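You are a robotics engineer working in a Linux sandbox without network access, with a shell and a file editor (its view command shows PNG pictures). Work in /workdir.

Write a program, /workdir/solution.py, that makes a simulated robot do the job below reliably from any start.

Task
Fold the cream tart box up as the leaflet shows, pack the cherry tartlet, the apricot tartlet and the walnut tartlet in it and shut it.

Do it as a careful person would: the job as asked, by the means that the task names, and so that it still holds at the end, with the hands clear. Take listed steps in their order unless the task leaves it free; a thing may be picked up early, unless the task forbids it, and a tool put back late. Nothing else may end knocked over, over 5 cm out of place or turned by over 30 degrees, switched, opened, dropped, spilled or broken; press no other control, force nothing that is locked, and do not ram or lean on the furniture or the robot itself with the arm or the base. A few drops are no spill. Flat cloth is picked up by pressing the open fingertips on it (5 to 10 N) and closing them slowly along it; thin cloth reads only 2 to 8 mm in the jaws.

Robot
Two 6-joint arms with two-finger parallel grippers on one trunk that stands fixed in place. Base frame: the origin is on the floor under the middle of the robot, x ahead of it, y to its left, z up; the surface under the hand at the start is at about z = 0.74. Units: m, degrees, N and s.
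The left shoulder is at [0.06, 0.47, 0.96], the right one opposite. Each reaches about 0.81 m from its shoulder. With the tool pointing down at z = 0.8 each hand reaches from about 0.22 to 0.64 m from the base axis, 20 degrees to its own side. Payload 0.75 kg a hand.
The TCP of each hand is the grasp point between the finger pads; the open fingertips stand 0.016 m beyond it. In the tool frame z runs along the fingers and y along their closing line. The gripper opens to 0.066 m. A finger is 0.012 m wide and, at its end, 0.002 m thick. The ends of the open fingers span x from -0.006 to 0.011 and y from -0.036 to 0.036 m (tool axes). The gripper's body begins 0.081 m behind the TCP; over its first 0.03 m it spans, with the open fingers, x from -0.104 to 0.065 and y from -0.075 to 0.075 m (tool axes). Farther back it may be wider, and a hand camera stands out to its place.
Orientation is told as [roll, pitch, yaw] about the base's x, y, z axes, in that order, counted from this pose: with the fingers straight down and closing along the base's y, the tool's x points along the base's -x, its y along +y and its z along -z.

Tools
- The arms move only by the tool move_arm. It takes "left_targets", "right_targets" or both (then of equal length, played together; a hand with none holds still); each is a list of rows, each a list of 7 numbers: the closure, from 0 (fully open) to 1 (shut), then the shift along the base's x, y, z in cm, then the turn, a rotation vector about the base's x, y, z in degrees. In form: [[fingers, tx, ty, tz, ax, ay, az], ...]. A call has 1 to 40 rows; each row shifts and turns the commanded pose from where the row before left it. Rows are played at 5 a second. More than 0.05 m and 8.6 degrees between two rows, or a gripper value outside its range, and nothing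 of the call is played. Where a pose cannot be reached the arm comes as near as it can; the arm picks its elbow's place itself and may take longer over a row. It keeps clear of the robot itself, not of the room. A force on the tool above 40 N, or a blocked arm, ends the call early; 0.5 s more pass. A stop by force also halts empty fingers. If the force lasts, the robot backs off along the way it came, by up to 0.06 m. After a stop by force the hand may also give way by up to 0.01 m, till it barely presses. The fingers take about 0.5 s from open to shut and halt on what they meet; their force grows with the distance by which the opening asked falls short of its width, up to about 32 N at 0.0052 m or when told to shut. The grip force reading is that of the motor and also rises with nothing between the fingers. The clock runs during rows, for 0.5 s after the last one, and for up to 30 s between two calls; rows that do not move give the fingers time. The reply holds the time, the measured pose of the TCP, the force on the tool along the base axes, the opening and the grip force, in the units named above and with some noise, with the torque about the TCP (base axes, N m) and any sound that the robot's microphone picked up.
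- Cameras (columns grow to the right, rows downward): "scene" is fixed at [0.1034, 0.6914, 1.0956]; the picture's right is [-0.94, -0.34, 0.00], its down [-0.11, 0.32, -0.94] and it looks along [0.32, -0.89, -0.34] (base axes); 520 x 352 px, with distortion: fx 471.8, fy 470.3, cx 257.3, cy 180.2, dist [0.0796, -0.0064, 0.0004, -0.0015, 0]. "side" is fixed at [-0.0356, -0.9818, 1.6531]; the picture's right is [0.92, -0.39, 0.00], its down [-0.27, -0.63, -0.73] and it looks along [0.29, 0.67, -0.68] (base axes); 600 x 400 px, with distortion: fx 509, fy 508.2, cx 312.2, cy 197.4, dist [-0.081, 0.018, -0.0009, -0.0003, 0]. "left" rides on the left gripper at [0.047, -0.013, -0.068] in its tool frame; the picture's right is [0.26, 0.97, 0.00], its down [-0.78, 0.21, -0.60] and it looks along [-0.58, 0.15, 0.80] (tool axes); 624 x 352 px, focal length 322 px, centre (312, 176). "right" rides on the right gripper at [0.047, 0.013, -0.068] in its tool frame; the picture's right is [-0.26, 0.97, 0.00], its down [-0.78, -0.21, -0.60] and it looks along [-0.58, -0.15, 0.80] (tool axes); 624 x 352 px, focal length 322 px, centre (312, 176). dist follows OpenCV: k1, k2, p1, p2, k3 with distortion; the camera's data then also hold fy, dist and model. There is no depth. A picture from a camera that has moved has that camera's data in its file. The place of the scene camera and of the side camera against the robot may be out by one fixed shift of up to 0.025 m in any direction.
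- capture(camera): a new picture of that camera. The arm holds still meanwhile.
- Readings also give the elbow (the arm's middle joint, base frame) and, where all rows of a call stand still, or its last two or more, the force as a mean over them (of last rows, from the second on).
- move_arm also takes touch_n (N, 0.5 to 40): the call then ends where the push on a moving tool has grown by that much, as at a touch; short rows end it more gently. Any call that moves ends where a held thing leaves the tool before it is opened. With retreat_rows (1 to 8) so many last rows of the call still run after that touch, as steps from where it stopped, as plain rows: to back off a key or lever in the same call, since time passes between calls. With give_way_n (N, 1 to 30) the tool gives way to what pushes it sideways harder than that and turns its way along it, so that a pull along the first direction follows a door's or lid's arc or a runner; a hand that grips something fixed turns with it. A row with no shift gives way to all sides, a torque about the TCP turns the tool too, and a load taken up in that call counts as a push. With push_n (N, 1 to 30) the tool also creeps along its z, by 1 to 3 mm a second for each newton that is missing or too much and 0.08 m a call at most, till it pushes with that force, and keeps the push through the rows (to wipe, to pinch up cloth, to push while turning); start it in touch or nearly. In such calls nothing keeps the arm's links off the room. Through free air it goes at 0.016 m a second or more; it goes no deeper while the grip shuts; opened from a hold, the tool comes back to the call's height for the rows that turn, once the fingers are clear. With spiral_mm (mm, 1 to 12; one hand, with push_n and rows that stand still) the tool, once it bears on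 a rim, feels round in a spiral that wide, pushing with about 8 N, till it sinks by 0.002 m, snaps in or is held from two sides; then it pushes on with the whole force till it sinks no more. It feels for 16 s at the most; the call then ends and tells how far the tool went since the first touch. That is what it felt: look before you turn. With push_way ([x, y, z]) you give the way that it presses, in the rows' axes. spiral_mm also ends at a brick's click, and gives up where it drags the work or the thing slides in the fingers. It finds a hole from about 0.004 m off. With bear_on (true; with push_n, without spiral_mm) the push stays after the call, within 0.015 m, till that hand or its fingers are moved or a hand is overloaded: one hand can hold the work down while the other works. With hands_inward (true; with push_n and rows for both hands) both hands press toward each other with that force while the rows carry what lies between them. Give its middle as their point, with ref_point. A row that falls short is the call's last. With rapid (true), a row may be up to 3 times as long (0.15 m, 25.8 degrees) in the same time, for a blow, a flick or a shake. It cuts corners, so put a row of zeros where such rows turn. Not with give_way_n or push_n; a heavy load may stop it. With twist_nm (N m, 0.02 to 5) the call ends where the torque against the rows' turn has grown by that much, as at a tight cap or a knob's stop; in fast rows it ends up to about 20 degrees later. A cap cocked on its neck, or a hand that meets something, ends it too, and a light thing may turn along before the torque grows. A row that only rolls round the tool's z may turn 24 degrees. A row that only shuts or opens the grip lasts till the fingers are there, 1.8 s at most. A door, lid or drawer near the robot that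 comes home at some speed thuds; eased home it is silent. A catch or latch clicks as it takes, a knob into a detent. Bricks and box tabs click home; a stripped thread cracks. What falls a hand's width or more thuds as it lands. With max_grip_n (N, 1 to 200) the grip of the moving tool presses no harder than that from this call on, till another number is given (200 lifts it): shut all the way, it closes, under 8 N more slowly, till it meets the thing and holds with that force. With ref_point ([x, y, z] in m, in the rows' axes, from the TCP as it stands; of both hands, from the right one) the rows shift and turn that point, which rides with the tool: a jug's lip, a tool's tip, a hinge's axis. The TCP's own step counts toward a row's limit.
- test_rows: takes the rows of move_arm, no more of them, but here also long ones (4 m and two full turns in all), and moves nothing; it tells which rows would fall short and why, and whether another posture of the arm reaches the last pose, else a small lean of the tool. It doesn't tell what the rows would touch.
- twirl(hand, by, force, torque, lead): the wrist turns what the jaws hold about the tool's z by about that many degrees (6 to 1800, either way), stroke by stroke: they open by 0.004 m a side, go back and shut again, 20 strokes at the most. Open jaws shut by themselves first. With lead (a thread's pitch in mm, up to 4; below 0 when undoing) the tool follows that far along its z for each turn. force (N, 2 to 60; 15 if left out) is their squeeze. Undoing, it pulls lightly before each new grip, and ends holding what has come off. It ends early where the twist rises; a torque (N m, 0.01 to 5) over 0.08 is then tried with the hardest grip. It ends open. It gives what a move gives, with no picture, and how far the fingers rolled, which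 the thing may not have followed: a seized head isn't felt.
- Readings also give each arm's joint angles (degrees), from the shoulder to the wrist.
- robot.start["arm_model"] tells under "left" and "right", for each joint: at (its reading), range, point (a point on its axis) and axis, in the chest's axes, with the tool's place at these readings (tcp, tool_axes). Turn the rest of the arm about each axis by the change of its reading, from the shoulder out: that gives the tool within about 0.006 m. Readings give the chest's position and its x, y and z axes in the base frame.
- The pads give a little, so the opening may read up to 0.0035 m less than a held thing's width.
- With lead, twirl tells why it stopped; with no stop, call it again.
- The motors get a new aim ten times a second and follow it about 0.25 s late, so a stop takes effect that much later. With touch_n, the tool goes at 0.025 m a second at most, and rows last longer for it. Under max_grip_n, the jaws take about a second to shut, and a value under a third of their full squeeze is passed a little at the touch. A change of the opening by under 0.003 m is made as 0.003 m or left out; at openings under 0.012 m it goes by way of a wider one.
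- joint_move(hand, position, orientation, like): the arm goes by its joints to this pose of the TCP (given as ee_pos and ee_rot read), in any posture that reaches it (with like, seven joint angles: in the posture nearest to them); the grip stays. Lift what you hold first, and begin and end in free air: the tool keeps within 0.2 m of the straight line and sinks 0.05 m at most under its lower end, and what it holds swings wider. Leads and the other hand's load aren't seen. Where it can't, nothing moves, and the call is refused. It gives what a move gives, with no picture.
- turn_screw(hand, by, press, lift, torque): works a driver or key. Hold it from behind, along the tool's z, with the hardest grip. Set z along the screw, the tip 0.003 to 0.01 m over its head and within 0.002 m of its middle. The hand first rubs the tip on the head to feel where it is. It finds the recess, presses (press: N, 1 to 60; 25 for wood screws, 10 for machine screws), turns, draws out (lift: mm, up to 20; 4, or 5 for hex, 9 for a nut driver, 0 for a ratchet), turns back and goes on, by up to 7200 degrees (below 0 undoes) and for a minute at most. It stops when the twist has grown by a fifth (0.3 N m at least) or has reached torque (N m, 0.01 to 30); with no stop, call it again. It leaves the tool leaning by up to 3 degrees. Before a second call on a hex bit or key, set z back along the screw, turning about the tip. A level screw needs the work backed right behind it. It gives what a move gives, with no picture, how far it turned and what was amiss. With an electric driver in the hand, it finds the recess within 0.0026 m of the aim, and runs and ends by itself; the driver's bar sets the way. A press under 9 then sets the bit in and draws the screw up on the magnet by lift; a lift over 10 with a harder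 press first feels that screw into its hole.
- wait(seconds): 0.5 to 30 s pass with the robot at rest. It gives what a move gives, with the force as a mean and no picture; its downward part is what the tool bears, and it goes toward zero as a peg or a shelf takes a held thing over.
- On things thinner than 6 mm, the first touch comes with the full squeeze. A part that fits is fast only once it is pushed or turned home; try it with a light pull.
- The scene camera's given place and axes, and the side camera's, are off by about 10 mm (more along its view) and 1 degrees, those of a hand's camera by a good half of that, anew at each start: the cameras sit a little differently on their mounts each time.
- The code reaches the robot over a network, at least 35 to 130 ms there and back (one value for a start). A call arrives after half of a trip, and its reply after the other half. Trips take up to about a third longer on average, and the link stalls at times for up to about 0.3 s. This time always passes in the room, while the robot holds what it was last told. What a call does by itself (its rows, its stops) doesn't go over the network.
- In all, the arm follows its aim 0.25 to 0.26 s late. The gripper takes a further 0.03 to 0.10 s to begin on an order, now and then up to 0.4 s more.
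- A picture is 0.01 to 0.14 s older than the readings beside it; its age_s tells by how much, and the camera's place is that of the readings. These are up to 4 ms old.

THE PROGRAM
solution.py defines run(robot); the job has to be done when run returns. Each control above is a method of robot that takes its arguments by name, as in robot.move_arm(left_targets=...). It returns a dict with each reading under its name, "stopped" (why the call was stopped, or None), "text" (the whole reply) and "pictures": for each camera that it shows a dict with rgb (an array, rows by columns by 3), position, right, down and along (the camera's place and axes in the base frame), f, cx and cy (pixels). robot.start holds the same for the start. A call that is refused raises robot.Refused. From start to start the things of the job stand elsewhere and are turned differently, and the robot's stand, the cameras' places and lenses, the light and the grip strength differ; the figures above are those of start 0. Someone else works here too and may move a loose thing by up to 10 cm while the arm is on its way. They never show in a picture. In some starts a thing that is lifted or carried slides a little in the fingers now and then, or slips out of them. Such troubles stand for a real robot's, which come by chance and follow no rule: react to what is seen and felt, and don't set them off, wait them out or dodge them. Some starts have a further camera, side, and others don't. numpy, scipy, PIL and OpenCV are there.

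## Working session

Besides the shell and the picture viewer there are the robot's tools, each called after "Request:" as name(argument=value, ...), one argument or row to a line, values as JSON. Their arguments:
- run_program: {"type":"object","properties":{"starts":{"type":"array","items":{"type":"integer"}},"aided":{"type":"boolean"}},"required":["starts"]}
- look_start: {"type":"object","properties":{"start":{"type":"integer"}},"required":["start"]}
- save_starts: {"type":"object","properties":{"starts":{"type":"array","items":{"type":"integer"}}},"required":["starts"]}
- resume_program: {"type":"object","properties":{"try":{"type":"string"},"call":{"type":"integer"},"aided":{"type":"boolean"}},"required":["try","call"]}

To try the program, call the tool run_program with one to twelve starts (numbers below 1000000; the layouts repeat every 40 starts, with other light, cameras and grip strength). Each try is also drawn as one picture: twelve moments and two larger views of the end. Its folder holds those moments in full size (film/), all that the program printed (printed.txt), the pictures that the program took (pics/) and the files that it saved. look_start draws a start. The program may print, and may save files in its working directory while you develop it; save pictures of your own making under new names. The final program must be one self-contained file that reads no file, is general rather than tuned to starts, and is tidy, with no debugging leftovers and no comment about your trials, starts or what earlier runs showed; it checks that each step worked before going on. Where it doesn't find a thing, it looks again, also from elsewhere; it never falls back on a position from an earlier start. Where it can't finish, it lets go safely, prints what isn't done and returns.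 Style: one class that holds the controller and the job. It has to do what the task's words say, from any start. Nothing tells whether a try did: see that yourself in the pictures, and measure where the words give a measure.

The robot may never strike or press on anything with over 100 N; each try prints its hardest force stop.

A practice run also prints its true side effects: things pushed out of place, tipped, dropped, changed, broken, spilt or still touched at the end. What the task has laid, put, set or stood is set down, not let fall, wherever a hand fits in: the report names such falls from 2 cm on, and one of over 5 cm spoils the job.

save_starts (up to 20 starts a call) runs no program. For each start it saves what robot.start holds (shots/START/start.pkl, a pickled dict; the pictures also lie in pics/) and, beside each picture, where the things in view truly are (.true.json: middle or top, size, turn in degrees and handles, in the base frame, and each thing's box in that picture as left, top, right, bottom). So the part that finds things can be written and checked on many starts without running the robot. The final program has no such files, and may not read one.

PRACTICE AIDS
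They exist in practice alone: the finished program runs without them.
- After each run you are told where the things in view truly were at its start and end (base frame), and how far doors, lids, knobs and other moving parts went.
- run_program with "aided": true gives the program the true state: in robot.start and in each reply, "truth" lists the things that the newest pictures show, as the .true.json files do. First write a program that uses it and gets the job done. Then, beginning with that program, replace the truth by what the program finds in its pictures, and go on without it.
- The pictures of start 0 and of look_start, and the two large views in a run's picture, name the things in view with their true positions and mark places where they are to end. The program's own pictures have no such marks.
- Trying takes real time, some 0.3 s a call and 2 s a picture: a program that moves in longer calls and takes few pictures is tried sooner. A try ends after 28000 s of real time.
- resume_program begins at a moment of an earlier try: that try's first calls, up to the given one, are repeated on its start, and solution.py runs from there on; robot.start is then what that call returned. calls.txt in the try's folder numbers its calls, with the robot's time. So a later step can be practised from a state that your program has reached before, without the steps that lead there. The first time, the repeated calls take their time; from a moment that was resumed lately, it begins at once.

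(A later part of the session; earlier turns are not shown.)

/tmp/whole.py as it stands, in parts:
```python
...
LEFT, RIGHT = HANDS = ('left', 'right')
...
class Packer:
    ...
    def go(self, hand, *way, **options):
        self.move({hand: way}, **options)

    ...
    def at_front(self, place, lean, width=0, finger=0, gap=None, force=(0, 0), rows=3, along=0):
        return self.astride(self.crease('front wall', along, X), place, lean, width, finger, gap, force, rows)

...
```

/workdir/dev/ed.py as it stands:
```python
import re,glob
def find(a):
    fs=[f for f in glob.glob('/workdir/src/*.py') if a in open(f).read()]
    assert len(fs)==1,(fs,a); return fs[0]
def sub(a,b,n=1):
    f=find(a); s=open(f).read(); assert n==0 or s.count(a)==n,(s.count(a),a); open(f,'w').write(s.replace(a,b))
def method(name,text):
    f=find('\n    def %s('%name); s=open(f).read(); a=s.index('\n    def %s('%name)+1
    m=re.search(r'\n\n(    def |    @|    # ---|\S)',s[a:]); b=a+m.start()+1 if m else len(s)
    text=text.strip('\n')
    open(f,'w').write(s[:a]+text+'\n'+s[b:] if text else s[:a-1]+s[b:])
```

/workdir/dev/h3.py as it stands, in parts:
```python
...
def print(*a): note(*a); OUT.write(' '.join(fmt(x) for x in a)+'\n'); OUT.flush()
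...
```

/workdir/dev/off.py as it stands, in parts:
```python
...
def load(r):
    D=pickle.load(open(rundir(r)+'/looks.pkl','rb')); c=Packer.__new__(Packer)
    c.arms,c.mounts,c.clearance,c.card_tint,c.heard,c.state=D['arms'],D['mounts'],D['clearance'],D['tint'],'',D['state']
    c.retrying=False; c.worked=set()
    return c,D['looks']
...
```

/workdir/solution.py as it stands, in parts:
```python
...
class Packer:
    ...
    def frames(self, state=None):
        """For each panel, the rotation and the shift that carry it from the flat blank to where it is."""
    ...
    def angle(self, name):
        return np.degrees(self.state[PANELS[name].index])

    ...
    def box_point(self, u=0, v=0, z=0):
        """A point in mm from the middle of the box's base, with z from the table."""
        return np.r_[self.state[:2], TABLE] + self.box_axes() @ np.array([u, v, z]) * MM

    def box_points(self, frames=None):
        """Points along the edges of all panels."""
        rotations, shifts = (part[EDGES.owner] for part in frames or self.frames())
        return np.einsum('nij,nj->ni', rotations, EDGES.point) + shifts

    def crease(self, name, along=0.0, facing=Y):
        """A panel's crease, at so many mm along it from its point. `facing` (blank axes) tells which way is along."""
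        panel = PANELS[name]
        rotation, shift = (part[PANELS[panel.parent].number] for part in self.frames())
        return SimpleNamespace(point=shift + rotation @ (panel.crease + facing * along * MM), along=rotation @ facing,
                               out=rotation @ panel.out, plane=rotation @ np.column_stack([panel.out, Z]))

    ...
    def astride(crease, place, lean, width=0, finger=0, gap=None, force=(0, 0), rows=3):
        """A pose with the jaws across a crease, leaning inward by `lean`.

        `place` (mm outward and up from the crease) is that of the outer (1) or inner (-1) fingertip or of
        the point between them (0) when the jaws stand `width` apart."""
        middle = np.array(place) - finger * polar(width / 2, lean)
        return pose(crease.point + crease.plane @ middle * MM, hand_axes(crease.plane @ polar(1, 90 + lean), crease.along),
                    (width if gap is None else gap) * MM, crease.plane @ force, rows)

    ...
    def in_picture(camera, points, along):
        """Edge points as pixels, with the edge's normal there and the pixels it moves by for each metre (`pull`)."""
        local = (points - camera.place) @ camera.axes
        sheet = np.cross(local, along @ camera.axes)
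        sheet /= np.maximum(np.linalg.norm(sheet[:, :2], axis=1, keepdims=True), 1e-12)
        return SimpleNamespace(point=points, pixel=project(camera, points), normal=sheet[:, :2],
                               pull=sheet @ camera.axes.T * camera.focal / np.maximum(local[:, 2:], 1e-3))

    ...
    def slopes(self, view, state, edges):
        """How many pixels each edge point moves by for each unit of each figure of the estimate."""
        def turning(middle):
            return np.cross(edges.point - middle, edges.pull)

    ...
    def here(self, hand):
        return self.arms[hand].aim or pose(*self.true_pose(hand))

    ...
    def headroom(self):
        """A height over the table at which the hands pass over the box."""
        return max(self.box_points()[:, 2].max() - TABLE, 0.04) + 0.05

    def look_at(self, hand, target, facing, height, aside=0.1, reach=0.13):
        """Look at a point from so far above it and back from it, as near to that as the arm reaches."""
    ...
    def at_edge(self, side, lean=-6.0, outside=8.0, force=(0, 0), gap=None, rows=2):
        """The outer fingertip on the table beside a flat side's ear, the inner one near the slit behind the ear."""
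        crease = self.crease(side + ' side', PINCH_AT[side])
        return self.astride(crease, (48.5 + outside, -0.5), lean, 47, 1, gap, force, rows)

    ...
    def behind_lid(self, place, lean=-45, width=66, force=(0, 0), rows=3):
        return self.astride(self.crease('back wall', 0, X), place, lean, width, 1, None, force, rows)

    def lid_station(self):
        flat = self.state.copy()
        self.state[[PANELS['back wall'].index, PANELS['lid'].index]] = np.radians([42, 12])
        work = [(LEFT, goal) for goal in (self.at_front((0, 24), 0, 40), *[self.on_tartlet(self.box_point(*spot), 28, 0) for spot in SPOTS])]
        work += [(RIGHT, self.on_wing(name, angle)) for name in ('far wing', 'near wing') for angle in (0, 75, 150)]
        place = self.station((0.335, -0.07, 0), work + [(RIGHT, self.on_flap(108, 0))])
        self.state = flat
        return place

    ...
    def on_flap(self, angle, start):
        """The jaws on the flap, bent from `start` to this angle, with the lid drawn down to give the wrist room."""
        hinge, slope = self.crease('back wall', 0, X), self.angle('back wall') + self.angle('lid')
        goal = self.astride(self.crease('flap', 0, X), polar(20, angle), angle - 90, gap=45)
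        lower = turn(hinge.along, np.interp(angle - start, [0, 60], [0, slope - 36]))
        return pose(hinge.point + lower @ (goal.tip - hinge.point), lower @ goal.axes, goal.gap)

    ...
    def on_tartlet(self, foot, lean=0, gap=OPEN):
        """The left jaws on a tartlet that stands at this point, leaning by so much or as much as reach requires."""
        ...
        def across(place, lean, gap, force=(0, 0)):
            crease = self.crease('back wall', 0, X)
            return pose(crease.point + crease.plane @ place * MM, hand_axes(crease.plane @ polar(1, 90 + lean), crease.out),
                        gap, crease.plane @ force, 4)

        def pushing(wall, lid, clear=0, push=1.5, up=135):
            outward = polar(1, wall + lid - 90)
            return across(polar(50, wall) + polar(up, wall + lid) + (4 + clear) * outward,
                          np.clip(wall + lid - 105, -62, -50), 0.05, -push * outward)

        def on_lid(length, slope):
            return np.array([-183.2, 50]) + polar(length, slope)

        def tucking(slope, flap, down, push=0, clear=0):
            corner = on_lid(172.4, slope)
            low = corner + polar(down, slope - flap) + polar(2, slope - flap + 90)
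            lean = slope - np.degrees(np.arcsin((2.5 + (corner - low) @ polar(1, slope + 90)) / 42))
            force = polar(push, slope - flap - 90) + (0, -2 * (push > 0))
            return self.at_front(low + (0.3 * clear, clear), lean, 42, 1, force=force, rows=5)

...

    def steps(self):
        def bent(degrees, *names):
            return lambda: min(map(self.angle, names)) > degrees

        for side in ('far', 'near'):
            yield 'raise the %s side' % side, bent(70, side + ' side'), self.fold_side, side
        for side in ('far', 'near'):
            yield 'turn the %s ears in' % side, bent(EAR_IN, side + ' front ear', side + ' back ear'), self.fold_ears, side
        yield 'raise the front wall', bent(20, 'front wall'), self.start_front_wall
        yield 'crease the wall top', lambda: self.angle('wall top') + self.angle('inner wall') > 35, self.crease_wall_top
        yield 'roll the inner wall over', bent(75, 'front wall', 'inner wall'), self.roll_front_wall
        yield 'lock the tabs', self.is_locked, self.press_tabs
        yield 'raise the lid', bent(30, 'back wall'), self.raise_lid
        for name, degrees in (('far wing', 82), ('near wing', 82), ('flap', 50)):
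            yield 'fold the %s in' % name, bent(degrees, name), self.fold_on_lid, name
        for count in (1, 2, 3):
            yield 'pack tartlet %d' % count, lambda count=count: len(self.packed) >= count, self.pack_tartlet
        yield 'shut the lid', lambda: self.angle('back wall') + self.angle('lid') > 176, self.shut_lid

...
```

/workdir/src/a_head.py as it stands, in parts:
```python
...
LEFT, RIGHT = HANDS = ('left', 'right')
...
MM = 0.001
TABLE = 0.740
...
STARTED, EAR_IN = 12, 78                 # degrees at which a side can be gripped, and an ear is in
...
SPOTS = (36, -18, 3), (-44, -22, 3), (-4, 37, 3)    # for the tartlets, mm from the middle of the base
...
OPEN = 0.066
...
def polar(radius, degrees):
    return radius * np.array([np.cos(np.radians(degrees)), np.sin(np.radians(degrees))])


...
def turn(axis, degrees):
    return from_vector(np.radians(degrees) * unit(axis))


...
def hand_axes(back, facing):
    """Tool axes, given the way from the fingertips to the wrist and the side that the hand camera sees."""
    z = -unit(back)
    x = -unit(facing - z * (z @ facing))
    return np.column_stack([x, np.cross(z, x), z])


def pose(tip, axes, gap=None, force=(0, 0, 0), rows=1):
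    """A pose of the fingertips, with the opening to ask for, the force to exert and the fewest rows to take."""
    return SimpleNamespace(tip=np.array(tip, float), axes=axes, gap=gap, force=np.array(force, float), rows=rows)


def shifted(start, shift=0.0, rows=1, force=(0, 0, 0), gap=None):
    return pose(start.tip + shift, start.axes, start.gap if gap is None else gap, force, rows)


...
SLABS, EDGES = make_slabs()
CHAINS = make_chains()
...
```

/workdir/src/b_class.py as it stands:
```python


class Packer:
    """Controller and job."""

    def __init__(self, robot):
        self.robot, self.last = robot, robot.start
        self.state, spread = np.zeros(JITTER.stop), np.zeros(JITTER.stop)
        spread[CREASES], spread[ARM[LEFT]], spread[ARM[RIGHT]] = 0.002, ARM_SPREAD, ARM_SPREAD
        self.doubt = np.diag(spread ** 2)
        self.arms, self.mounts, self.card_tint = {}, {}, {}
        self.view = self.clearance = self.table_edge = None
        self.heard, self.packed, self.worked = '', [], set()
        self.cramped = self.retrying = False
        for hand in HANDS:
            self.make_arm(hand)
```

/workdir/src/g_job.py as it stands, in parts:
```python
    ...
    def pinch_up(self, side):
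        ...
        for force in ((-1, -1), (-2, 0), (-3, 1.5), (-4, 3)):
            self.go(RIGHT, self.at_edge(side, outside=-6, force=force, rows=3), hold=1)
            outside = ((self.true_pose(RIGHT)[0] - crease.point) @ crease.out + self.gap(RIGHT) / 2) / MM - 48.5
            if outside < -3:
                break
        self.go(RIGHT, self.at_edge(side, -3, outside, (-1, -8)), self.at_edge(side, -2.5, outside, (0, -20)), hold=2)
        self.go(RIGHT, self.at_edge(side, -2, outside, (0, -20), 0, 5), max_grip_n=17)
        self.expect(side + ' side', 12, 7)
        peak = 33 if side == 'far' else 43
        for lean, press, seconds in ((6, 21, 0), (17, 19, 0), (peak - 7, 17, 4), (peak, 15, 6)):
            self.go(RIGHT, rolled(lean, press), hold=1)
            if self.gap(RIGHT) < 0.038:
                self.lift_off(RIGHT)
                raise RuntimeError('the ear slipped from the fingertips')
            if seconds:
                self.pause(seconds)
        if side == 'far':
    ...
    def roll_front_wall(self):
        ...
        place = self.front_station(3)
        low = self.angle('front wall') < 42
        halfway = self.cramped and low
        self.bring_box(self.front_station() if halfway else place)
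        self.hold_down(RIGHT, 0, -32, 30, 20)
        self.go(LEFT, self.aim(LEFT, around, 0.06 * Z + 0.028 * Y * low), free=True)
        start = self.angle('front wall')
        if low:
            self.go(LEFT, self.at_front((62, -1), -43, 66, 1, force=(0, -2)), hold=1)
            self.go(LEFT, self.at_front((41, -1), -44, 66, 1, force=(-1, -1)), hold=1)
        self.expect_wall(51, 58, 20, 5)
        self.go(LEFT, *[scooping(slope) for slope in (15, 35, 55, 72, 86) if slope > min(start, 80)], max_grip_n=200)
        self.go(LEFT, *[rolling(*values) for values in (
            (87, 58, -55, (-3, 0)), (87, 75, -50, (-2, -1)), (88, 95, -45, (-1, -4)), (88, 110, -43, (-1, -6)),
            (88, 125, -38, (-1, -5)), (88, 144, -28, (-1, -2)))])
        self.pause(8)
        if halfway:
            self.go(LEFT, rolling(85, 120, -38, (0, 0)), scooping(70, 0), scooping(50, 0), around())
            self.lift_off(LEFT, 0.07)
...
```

```bash
cd /workdir && cat > dev/e55.py <<'E'
from ed import *
sub("""            self.go(LEFT, self.at_front((62, -1), -43, 66, 1, force=(0, -2)), hold=1)
            self.go(LEFT, self.at_front((41, -1), -44, 66, 1, force=(-1, -1)), hold=1)
""","""            self.go(LEFT, self.at_front((62, 0.5), -43, 66, 1, force=(0, -1)), hold=1)
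            self.go(LEFT, self.at_front((41, 1.5), -44, 66, 1), hold=1)
""")
sub("peak = 33 if side == 'far' else 43","peak = 37 if side == 'far' else 43")
E
PYTHONPATH=dev python3 dev/e55.py; cat > dev/an17.py <<'E'
import pickle,glob,numpy as np,sys
for r in sys.argv[1:]:
  for f in sorted(glob.glob(f'/workdir/data/{r}_*/looks.pkl')):
    K=pickle.load(open(f,'rb'))['looks']; P={}; out=[]
    for k in K:
        for n,t in k['T'].items():
            c=np.array(t['centre'])
            if n in P and np.linalg.norm(c-P[n])>0.004 and not (np.abs(c[:2]-k['truth'][:2]).max()<0.09): out.append((k['n'],n[:6],round(1e3*np.linalg.norm(c-P[n]))))
            P[n]=c
        j=np.linalg.norm((k['state']-k['post'])[:2])
        if k['n']>3 and j>0.025 and k['ok']: out.append((k['n'],'box',round(1e3*j)))
    if out: print(f.split('/')[3].replace('_start','/'),*out)
E
python3 dev/an17.py 079 080 081; grep -h 'come_down l' data/08[01]_*/full.txt | awk '{for(i=1;i<NF;i++) if($i=="g" && $(i+1)>5 && $(i+1)<60) printf "%s ", $(i+1)}'; echo; (UPTO=2 python3 dev/dry.py $(seq 0 19) | grep -v '| $' | cut -c1-200) & UPTO=2 python3 dev/dry.py $(seq 20 39) | grep -v '| $' | cut -c1-200; wait
```

```text
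080/45 (24, 'box', 26)
080/46 (83, 'box', 51)
080/50 (24, 'cherry', 16) (24, 'aprico', 16) (24, 'walnut', 16) (24, 'black ', 17)
081/61 (55, 'box', 43)
081/90 (24, 'box', 33) (57, 'box', 47)
43.7 47.3 42.7 42.0 47.4 41.7 47.4 41.5 40.5 46.7 40.5 41.0 46.7 40.8 41.6 42.0 46.5 42.0 47.2 41.6 41.9 46.6 41.5 42.3 42.2 42.1 47.7 41.9 42.6 46.4 42.1 47.1 42.1 43.0 47.0 42.8 46.6 41.8 40.7 46.8 41.8 41.2 42.8 47.2 42.8 41.9 47.0 42.9 46.7 42.3 41.5 
20 | fold_side.bend_side/sweep=4 fold_side.bend_side/rkeep=4
23 | fold_side.bend_side/rkeep=4
25 | fold_side.bend_side/sweep=-4 fold_side.bend_side/rkeep=4
26 | fold_side.bend_side/sweep=-4 fold_side.bend_side/rkeep=4
30 | park/sweep=5
34 | fold_side.bend_side/sweep=-4 fold_side.bend_side/rkeep=4
37 | fold_side.bend_side/rkeep=4
38 | fold_side.bend_side/sweep=-2 fold_side.bend_side/rkeep=4
59 368
4 | fold_side.bend_side/sweep=-4 fold_side.bend_side/rkeep=4
6 | fold_side.bend_side/sweep=1 fold_side.bend_side/rkeep=4
9 | park/sweep=3 fold_side.bring_box/rkeep=3 fold_side.bend_side/sweep=-4 fold_side.bend_side/rkeep=4
10 | fold_side.bend_side/sweep=-4 fold_side.bend_side/rkeep=4
12 | fold_side.bend_side/rkeep=4
13 | fold_side.bend_side/sweep=-4 fold_side.bend_side/rkeep=4
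14 | fold_side.pinch_up/rjump=32 fold_side.bend_side/rjump=32
16 | park/sweep=-5 fold_side.bend_side/rkeep=4
18 | fold_side.bend_side/sweep=6 fold_side.bend_side/rkeep=4
59 380
```

```bash
cd /workdir && awk 'length>120{print FILENAME":"FNR": "$0}' src/*.py | cut -c5-; sed -n '/def carry_box/,/check_card/p' src/f_moves.py >/dev/null; python3 -m pyflakes --version 2>/dev/null
```

```text
a_head.py:143:             sign, (93, -307.8), (135, -291.5), (135, -193), (122.6, -170.6), (111.5, -157.5), (101, -149.7), (93, -148)))
d_box.py:66:         return pose(crease.point + crease.plane @ middle * MM, hand_axes(crease.plane @ polar(1, 90 + lean), crease.along),
e_eyes.py:95:         edges = self.in_picture(camera, self.box_points(frames), np.einsum('nij,nj->ni', frames[0][EDGES.owner], EDGES.along))
e_eyes.py:159:             slopes[:, panel.index] = CHAINS[edges.owner, panel.number] * (turning(shift + rotation @ panel.crease) @ axis)
e_eyes.py:232:         if fit.share < (0.4 if lenient else 0.6) or fit.found.sum() < (50 if reach and (jumped or fit.share < 0.9) else 12):
f_moves.py:66:                 found = self.look_at(hand, self.box_point(0, v), facing, max(height, self.headroom()), aside, reach) or found
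f_moves.py:179:         self.go(hand, pose(np.r_[place[:2], TABLE] + swing @ (here.tip - middle), swing @ here.axes, rows=3), step=0.012)
f_moves.py:194:         self.go(RIGHT, shifted(start, 0, 2, -17 * Z), shifted(start, 0, 1, force), shifted(end, 0, 5, force), step=0.015)
g_job.py:31:         work = [(RIGHT, self.at_edge(side, lean, outside)) for lean, outside in ((-6, 8), (-14, -14), (10, -6), (24, -9), (37, -15))]
g_job.py:181:         self.go(RIGHT, pose(held.tip + axes @ (0.003, 0, 0.044), turn(axes[:, 0], 6.5) @ turn(axes[:, 1], 8) @ held.axes, rows=6),
g_job.py:187:         self.go(LEFT, *[under(polar(82, slope) + polar(2, slope - 90), polar(2, slope + 100)) for slope in (25, 40, 55, 70)])
g_job.py:329:         work = [(LEFT, goal) for goal in (self.at_front((0, 24), 0, 40), *[self.on_tartlet(self.box_point(*spot), 28, 0) for spot in SPOTS])]
g_job.py:342:         self.go(LEFT, pose(crease.point + tilt @ (held.tip - crease.point) + 0.002 * Z, tilt @ held.axes, rows=5), hold=2)
g_job.py:350:         self.go(RIGHT, *[self.behind_lid(polar(236, slope) + polar(2, slope - 90), np.interp(slope, [30, 90], [-45, -25]),
g_job.py:363:         return pose(crease.point + 0.027 * way, hand_axes(crease.along + 0.4 * way, way if 'far' in name else -way), 0.045)
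g_job.py:452:             return pose(crease.point + crease.plane @ place * MM, hand_axes(crease.plane @ polar(1, 90 + lean), crease.out),
g_job.py:478:         self.go(RIGHT, *[pushing(*bends) for bends in ((40, 13), (55, 15), (72, 20), (88, 27), (90, 38), (90, 48), (90, 58))
g_job.py:480:         self.go(LEFT, self.at_front((50, 70), -45), self.at_front((45, 130), -35, 42), tucking(24, 62, 32, clear=12), hold=1, free=True)
g_job.py:482:         self.go(RIGHT, across((-90, 125), -50, OPEN), across((25, 80), -35, OPEN), across((12, 28), -35, OPEN), hold=1, free=True)
g_job.py:487:             self.go(LEFT, self.at_front(on_lid(138, slope) + polar(2.5, slope + 90), -8, width, -1, force=(0, -press), rows=4))
g_job.py:522:             yield 'turn the %s ears in' % side, bent(EAR_IN, side + ' front ear', side + ' back ear'), self.fold_ears, side
g_job.py:524:         yield 'crease the wall top', lambda: self.angle('wall top') + self.angle('inner wall') > 35, self.crease_wall_top
```

```bash
cd /workdir && cat > dev/e56.py <<'E'
from ed import *
sub("""(122.6, -170.6), (111.5, -157.5), (101, -149.7), (93, -148)))""","""(122.6, -170.6), (111.5, -157.5), (101, -149.7),
            (93, -148)))""")
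sub("""        middle = np.array(place) - finger * polar(width / 2, lean)
        return pose(crease.point + crease.plane @ middle * MM, hand_axes(crease.plane @ polar(1, 90 + lean), crease.along),
                    (width if gap is None else gap) * MM, crease.plane @ force, rows)""",
"""        tip = crease.point + crease.plane @ (place - finger * polar(width / 2, lean)) * MM
        axes = hand_axes(crease.plane @ polar(1, 90 + lean), crease.along)
        return pose(tip, axes, (width if gap is None else gap) * MM, crease.plane @ force, rows)""")
sub("""        edges = self.in_picture(camera, self.box_points(frames), np.einsum('nij,nj->ni', frames[0][EDGES.owner], EDGES.along))""",
"""        ways = np.einsum('nij,nj->ni', frames[0][EDGES.owner], EDGES.along)
        edges = self.in_picture(camera, self.box_points(frames), ways)""")
sub("""            slopes[:, panel.index] = CHAINS[edges.owner, panel.number] * (turning(shift + rotation @ panel.crease) @ axis)""",
"""            moved = CHAINS[edges.owner, panel.number]
            slopes[:, panel.index] = moved * (turning(shift + rotation @ panel.crease) @ axis)""")
sub("""        if fit.share < (0.4 if lenient else 0.6) or fit.found.sum() < (50 if reach and (jumped or fit.share < 0.9) else 12):""",
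"""        fewest = 50 if reach and (jumped or fit.share < 0.9) else 12
        if fit.share < (0.4 if lenient else 0.6) or fit.found.sum() < fewest:""")
sub("""                found = self.look_at(hand, self.box_point(0, v), facing, max(height, self.headroom()), aside, reach) or found""",
"""                found |= self.look_at(hand, self.box_point(0, v), facing, max(height, self.headroom()), aside, reach)""")
sub("""        self.go(hand, pose(np.r_[place[:2], TABLE] + swing @ (here.tip - middle), swing @ here.axes, rows=3), step=0.012)""",
"""        goal = pose(np.r_[place[:2], TABLE] + swing @ (here.tip - middle), swing @ here.axes, rows=3)
        self.go(hand, goal, step=0.012)""")
sub("""        self.go(RIGHT, shifted(start, 0, 2, -17 * Z), shifted(start, 0, 1, force), shifted(end, 0, 5, force), step=0.015)""",
"""        self.go(RIGHT, shifted(start, 0, 2, -17 * Z), shifted(start, 0, 1, force), shifted(end, 0, 5, force),
                step=0.015)""")
sub("""        work = [(RIGHT, self.at_edge(side, lean, outside)) for lean, outside in""","""        work = [(RIGHT, self.at_edge(side, lean, outside))
                for lean, outside in""")
sub("""        self.go(RIGHT, pose(held.tip + axes @ (0.003, 0, 0.044), turn(axes[:, 0], 6.5) @ turn(axes[:, 1], 8) @ held.axes, rows=6),
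                hold=2)""","""        tilt = turn(axes[:, 0], 6.5) @ turn(axes[:, 1], 8)
        self.go(RIGHT, pose(held.tip + axes @ (0.003, 0, 0.044), tilt @ held.axes, rows=6), hold=2)""")
sub("""polar(2, slope + 100)) for slope in (25, 40, 55, 70)])""","""polar(2, slope + 100))
                        for slope in (25, 40, 55, 70)])""")
sub("""        work = [(LEFT, goal) for goal in (self.at_front((0, 24), 0, 40), *[self.on_tartlet(self.box_point(*spot), 28, 0) for spot in SPOTS])]
""","""        work = [(LEFT, self.at_front((0, 24), 0, 40)), (RIGHT, self.on_flap(108, 0))]
        work += [(LEFT, self.on_tartlet(self.box_point(*spot), 28, 0)) for spot in SPOTS]
""")
sub("work + [(RIGHT, self.on_flap(108, 0))])","work)")
sub("""        self.go(LEFT, pose(crease.point + tilt @ (held.tip - crease.point) + 0.002 * Z, tilt @ held.axes, rows=5), hold=2)""",
"""        tilted = pose(crease.point + tilt @ (held.tip - crease.point) + 0.002 * Z, tilt @ held.axes, rows=5)
        self.go(LEFT, tilted, hold=2)""")
sub("""        self.go(RIGHT, *[self.behind_lid(polar(236, slope) + polar(2, slope - 90), np.interp(slope, [30, 90], [-45, -25]),
""","""        self.go(RIGHT, *[self.behind_lid(polar(236, slope) + polar(2, slope - 90),
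                                         np.interp(slope, [30, 90], [-45, -25]),
""")
sub("""        return pose(crease.point + 0.027 * way, hand_axes(crease.along + 0.4 * way, way if 'far' in name else -way), 0.045)""",
"""        axes = hand_axes(crease.along + 0.4 * way, way if 'far' in name else -way)
        return pose(crease.point + 0.027 * way, axes, 0.045)""")
sub("""            return pose(crease.point + crease.plane @ place * MM, hand_axes(crease.plane @ polar(1, 90 + lean), crease.out),
                        gap, crease.plane @ force, 4)""","""            axes = hand_axes(crease.plane @ polar(1, 90 + lean), crease.out)
            return pose(crease.point + crease.plane @ place * MM, axes, gap, crease.plane @ force, 4)""")
sub("""        self.go(RIGHT, *[pushing(*bends) for bends in ((40, 13), (55, 15), (72, 20), (88, 27), (90, 38), (90, 48), (90, 58))
                         if sum(bends) > wall + lid], pushing(90, 66))""",
"""        stages = (40, 13), (55, 15), (72, 20), (88, 27), (90, 38), (90, 48), (90, 58)
        self.go(RIGHT, *[pushing(*bends) for bends in stages if sum(bends) > wall + lid], pushing(90, 66))""")
sub("""tucking(24, 62, 32, clear=12), hold=1, free=True)""","""tucking(24, 62, 32, clear=12),
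                hold=1, free=True)""")
sub("""across((12, 28), -35, OPEN), hold=1, free=True)""","""across((12, 28), -35, OPEN),
                hold=1, free=True)""")
sub("""            self.go(LEFT, self.at_front(on_lid(138, slope) + polar(2.5, slope + 90), -8, width, -1, force=(0, -press), rows=4))""",
"""            place = on_lid(138, slope) + polar(2.5, slope + 90)
            self.go(LEFT, self.at_front(place, -8, width, -1, force=(0, -press), rows=4))""")
sub("""            yield 'turn the %s ears in' % side, bent(EAR_IN, side + ' front ear', side + ' back ear'), self.fold_ears, side""",
"""            ears = side + ' front ear', side + ' back ear'
            yield 'turn the %s ears in' % side, bent(EAR_IN, *ears), self.fold_ears, side""")
sub("""lambda: self.angle('wall top') + self.angle('inner wall') > 35,""","""bent(35, 'wall top', 'inner wall', join=sum),""")
sub("""lambda: self.angle('back wall') + self.angle('lid') > 176,""","""bent(174, 'back wall', 'lid', join=sum),""")
sub("""    def steps(self):
        def bent(degrees, *names):
            return lambda: min(map(self.angle, names)) > degrees
""","""    def steps(self):
        \"\"\"The steps in their order: what each is, how it is seen to be done, and how it is tried.\"\"\"
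        def bent(degrees, *names, join=min):
            return lambda: join(map(self.angle, names)) > degrees
""")
E
PYTHONPATH=dev python3 dev/e56.py; awk 'length>120{print FILENAME":"FNR": "$0}' src/*.py; echo 'cd /workdir; (cat src/a_head.py src/b_class.py; echo; cat src/[c-h]*.py) > solution.py; python3 -m py_compile solution.py; wc -l solution.py' > dev/final.sh; sh dev/final.sh; python3 dev/dry.py 3 30 | cut -c1-200; grep -n -B3 -A3 'class Packer\|- arms\|^def run' solution.py
```

```text
1568 solution.py
3 | 
30 | park/sweep=5
323 2514
203-FINGER_EDGES = make_finger_edges()
204-
205-
206:class Packer:
207-    """Controller and job."""
208-
209-    def __init__(self, robot):
--
218-        for hand in HANDS:
219-            self.make_arm(hand)
220-
221:    # ------------------------------------------------------------------ arms
222-
223-    def make_arm(self, hand):
224-        model = self.robot.start['arm_model'][hand]
--
1564-        self.withdraw()
1565-
1566-
1567:def run(robot):
1568-    Packer(robot).work()
```

Request:
run_program(
  starts=[67,68],
)

```text
start 67: the program ran to its end; ended at 823 s after 334 calls; force stops 0; side effects: none; picture: runs/082_start67/film.png
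truly, at the start (base frame, m): cream tart box middle [0.469, -0.057, 0.741], turned 180.0 degrees; cherry tartlet middle [0.585, 0.293, 0.754], turned 111.0 degrees; cream tart box inside top [0.469, -0.059, 0.743], turned 180.0 degrees; apricot tartlet middle [0.507, 0.268, 0.754], turned 151.0 degrees; walnut tartlet middle [0.429, 0.243, 0.754], turned -169.0 degrees; cream tart box right side middle [0.346, -0.057, 0.741], turned to 0.0 degrees (shut 90.0, open 0.0); cream tart box right back ear middle [0.346, -0.173, 0.741], turned to 0.0 degrees (shut 90.0, open 0.0); cream tart box right front ear middle [0.347, 0.061, 0.741], turned to -0.0 degrees (shut 90.0, open 0.0); cream tart box back wall middle [0.468, -0.174, 0.741], turned to -0.0 degrees (shut 90.0, open 0.0); black baking tray middle [0.507, 0.268, 0.746], turned 111.0 degrees; cream tart box right lid wing middle [0.355, -0.288, 0.741], turned to 0.0 degrees (shut 90.0, open 0.0); cream tart box front wall middle [0.469, 0.06, 0.741], turned to -0.0 degrees (shut 90.0, open 0.0); cream tart box wall top middle [0.469, 0.088, 0.741], turned to -0.0 degrees (shut 90.0, open 0.0); cream tart box inner wall middle [0.469, 0.116, 0.741], turned to 0.0 degrees (shut 90.0, open 0.0); cream tart box lid middle [0.467, -0.286, 0.741], turned to 0.0 degrees (shut 90.0, open 0.0); cream tart box left side middle [0.591, -0.058, 0.741], turned to 0.0 degrees (shut 90.0, open 0.0)
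truly, at the end (base frame, m): cream tart box middle [0.344, -0.058, 0.741], turned -179.0 degrees; cherry tartlet middle [0.339, -0.016, 0.752], turned 70.0 degrees; cream tart box inside top [0.344, -0.06, 0.743], turned -179.0 degrees; apricot tartlet middle [0.299, -0.077, 0.752], turned 109.0 degrees; walnut tartlet middle [0.382, -0.073, 0.752], turned -139.0 degrees; cream tart box back wall middle [0.345, -0.151, 0.767], turned to 87.6 degrees (shut 90.0, open 0.0); cream tart box right back ear middle [0.275, -0.148, 0.767], turned to 89.6 degrees (shut 90.0, open 0.0); cream tart box left back ear middle [0.415, -0.146, 0.767], turned to 89.6 degrees (shut 90.0, open 0.0); cream tart box lid middle [0.344, -0.065, 0.788], turned to 94.6 degrees (shut 90.0, open 0.0); black baking tray middle [0.507, 0.268, 0.746], turned 111.0 degrees; cream tart box right lid wing middle [0.25, -0.064, 0.769], turned to 87.9 degrees (shut 90.0, open 0.0); cream tart box right side middle [0.246, -0.06, 0.767], turned to 89.6 degrees (shut 90.0, open 0.0); cream tart box wall top middle [0.342, 0.03, 0.792], turned to 83.0 degrees (shut 90.0, open 0.0); cream tart box left lid wing middle [0.437, -0.061, 0.769], turned to 87.9 degrees (shut 90.0, open 0.0); cream tart box front wall middle [0.342, 0.033, 0.767], turned to 89.5 degrees (shut 90.0, open 0.0); cream tart box right front ear middle [0.274, 0.029, 0.767], turned to 89.6 degrees (shut 90.0, open 0.0)
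truly, parts that move: cream tart box right side turns from 90 (shut) to 0 (open) degrees: 0 at the start, 0 to 135.3 on the way, 89.6 at the end; cream tart box right back ear turns from 90 (shut) to 0 (open) degrees: 0 at the start, -1.3 to 147 on the way, 89.6 at the end; cream tart box right front ear turns from 90 (shut) to 0 (open) degrees: -0 at the start, -2.9 to 146.2 on the way, 89.6 at the end; cream tart box back wall turns from 90 (shut) to 0 (open) degrees: -0 at the start, -1.4 to 90.5 on the way, 87.6 at the end; cream tart box right lid wing turns from 90 (shut) to 0 (open) degrees: 0 at the start, 0 to 144.5 on the way, 87.9 at the end; cream tart box front wall turns from 90 (shut) to 0 (open) degrees: -0 at the start, -2.4 to 90.5 on the way, 89.5 at the end; cream tart box wall top turns from 90 (shut) to 0 (open) degrees: -0 at the start, -0.1 to 97.2 on the way, 83 at the end; cream tart box inner wall turns from 90 (shut) to 0 (open) degrees: 0 at the start, 0 to 108.8 on the way, 96.1 at the end
The box is folded, packed and shut.

start 68: the program ran to its end; ended at 869 s after 335 calls; force stops 0; side effects: none; picture: runs/082_start68/film.png
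truly, at the start (base frame, m): cream tart box middle [0.358, -0.039, 0.741], turned 164.0 degrees; cherry tartlet middle [0.459, 0.239, 0.754], turned 95.0 degrees; cream tart box inside top [0.357, -0.041, 0.743], turned 164.0 degrees; apricot tartlet middle [0.377, 0.236, 0.754], turned 135.0 degrees; walnut tartlet middle [0.295, 0.233, 0.754], turned 175.0 degrees; cream tart box right side middle [0.24, -0.005, 0.741], turned to 0.0 degrees (shut 90.0, open 0.0); black baking tray middle [0.377, 0.236, 0.746], turned 95.0 degrees; cream tart box right back ear middle [0.208, -0.117, 0.741], turned to 0.0 degrees (shut 90.0, open 0.0); cream tart box back wall middle [0.326, -0.151, 0.741], turned to -0.0 degrees (shut 90.0, open 0.0); cream tart box right front ear middle [0.272, 0.108, 0.741], turned to -0.0 degrees (shut 90.0, open 0.0); cream tart box front wall middle [0.39, 0.073, 0.741], turned to -0.0 degrees (shut 90.0, open 0.0); cream tart box wall top middle [0.397, 0.101, 0.741], turned to -0.0 degrees (shut 90.0, open 0.0); cream tart box inner wall middle [0.405, 0.128, 0.741], turned to 0.0 degrees (shut 90.0, open 0.0); cream tart box left side middle [0.476, -0.072, 0.741], turned to 0.0 degrees (shut 90.0, open 0.0); cream tart box left back ear middle [0.444, -0.184, 0.741], turned to 0.0 degrees (shut 90.0, open 0.0); cream tart box right lid wing middle [0.187, -0.231, 0.741], turned to 0.0 degrees (shut 90.0, open 0.0)
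truly, at the end (base frame, m): cream tart box middle [0.336, -0.06, 0.741], turned -179.0 degrees; cherry tartlet middle [0.329, -0.023, 0.752], turned 124.0 degrees; cream tart box inside top [0.336, -0.062, 0.743], turned -179.0 degrees; apricot tartlet middle [0.294, -0.079, 0.752], turned 160.0 degrees; walnut tartlet middle [0.383, -0.076, 0.752], turned -145.0 degrees; black baking tray middle [0.377, 0.236, 0.746], turned 95.0 degrees; cream tart box back wall middle [0.337, -0.153, 0.767], turned to 88.2 degrees (shut 90.0, open 0.0); cream tart box right back ear middle [0.268, -0.149, 0.767], turned to 90.4 degrees (shut 90.0, open 0.0); cream tart box left back ear middle [0.407, -0.147, 0.767], turned to 90.4 degrees (shut 90.0, open 0.0); cream tart box lid middle [0.336, -0.067, 0.788], turned to 94.0 degrees (shut 90.0, open 0.0); cream tart box right lid wing middle [0.242, -0.066, 0.769], turned to 87.9 degrees (shut 90.0, open 0.0); cream tart box wall top middle [0.334, 0.028, 0.792], turned to 84.1 degrees (shut 90.0, open 0.0); cream tart box right side middle [0.238, -0.062, 0.767], turned to 89.6 degrees (shut 90.0, open 0.0); cream tart box front wall middle [0.334, 0.032, 0.767], turned to 89.5 degrees (shut 90.0, open 0.0); cream tart box right front ear middle [0.266, 0.027, 0.767], turned to 89.6 degrees (shut 90.0, open 0.0); cream tart box inner wall middle [0.334, 0.025, 0.768], turned to 95.0 degrees (shut 90.0, open 0.0)
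truly, parts that move: cream tart box right side turns from 90 (shut) to 0 (open) degrees: 0 at the start, 0 to 135.4 on the way, 89.6 at the end; cream tart box right back ear turns from 90 (shut) to 0 (open) degrees: 0 at the start, -1.5 to 147 on the way, 90.4 at the end; cream tart box back wall turns from 90 (shut) to 0 (open) degrees: -0 at the start, -1.8 to 90.5 on the way, 88.2 at the end; cream tart box right front ear turns from 90 (shut) to 0 (open) degrees: -0 at the start, -1.5 to 146 on the way, 89.6 at the end; cream tart box front wall turns from 90 (shut) to 0 (open) degrees: -0 at the start, -0.6 to 91 on the way, 89.5 at the end; cream tart box wall top turns from 90 (shut) to 0 (open) degrees: -0 at the start, -0.1 to 98.2 on the way, 84.1 at the end; cream tart box inner wall turns from 90 (shut) to 0 (open) degrees: 0 at the start, 0 to 109.1 on the way, 95 at the end; cream tart box left side turns from 90 (shut) to 0 (open) degrees: 0 at the start, 0 to 135.6 on the way, 89.6 at the end
The box is folded, packed and shut.
```

```bash
cd /workdir; tail -n 5 runs/082_*/printed.txt | cut -c1-200; mkdir -p old/s082; cp src/* solution.py old/s082/
```

```text
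==> runs/082_start67/printed.txt <==
The box is folded, packed and shut.

==> runs/082_start68/printed.txt <==
The box is folded, packed and shut.
```

```bash
cd /workdir && ls && ls dev src && wc -l solution.py src/* && cat dev/final.sh && cat dev/b3.py
```

```text
__pycache__
data
dev
old
pics
runs
shots
solution.py
src
start0
v
dev:
an1.py
an10.py
an11.py
an12.py
an13.py
an14.py
an15.py
an16.py
an17.py
an2.py
an3.py
an4.py
an5.py
an6.py
an7.py
an8.py
an9.py
b2.py
b3.py
base0.py
build.py
calib.pkl
dry.py
e10.py
e11.py
e12.py
e13.py
e14.py
e15.py
e16.py
e17.py
e18.py
e19.py
e2.py
e20.py
e21.py
e22.py
e23.py
e24.py
e25.py
e26.py
e27.py
e28.py
e29.py
e3.py
e30.py
e31.py
e32.py
e33.py
e34.py
e35.py
e36.py
e37.py
e38.py
e39.py
e4.py
e40.py
e41.py
e42.py
e43.py
e44.py
e45.py
e46.py
e47.py
e48.py
e49.py
e5.py
e50.py
e51.py
e52.py
e53.py
e54.py
e55.py
e56.py
e6.py
e7.py
e8.py
e9.py
ed.py
final.sh
fing.py
fing2.py
fing3.py
flat.py
flines.pkl
geo.py
h.py
h2.py
h3.py
keep.sh
l.sh
lay.json
lay.py
lay2.py
leaf.py
lib0.py
lib1.py
m.py
map.py
mont.py
o.sh
off.py
p1.py
p2.py
poses.json
refit.py
s.sh
show.py
snaps.py
summ.py
t1.py
truthgeo.py
v.py

src:
a_head.py
b_class.py
c_arm.py
d_box.py
e_eyes.py
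f_moves.py
g_job.py
h_run.py
  1568 solution.py
   203 src/a_head.py
    16 src/b_class.py
   188 src/c_arm.py
    81 src/d_box.py
   299 src/e_eyes.py
   220 src/f_moves.py
   556 src/g_job.py
     4 src/h_run.py
  3135 total
cd /workdir; (cat src/a_head.py src/b_class.py; echo; cat src/[c-h]*.py) > solution.py; python3 -m py_compile solution.py; wc -l solution.py
import sys,base64,glob,zlib
# b3.py 'python statements using c' [RUN:CALL]
s=''.join(open(f).read() for f in sorted(glob.glob('/workdir/src/[a-g]*.py')))+open('/workdir/dev/h3.py').read()
st='None'
if len(sys.argv)>2:
    r,n=sys.argv[2].split(':'); r=r.replace('/','_start') if '/' in r else r+'_*'; f=(glob.glob(f'/workdir/runs/{r}/state{n}.pkl')+glob.glob(f'/workdir/data/{r}/state{n}.pkl'))[0]
    st="__import__('zlib').decompress(__import__('base64').b64decode(%r))"%base64.b64encode(zlib.compress(open(f,'rb').read())).decode()
body=open(sys.argv[1]).read() if sys.argv[1].endswith('.py') else '@guard\ndef run(c):\n    global TRIES\n    '+sys.argv[1]+'\n'
open('/workdir/solution.py','w').write(s+f'STATE={st}\n'+body)
compile(open('/workdir/solution.py').read(),'s','exec')
```

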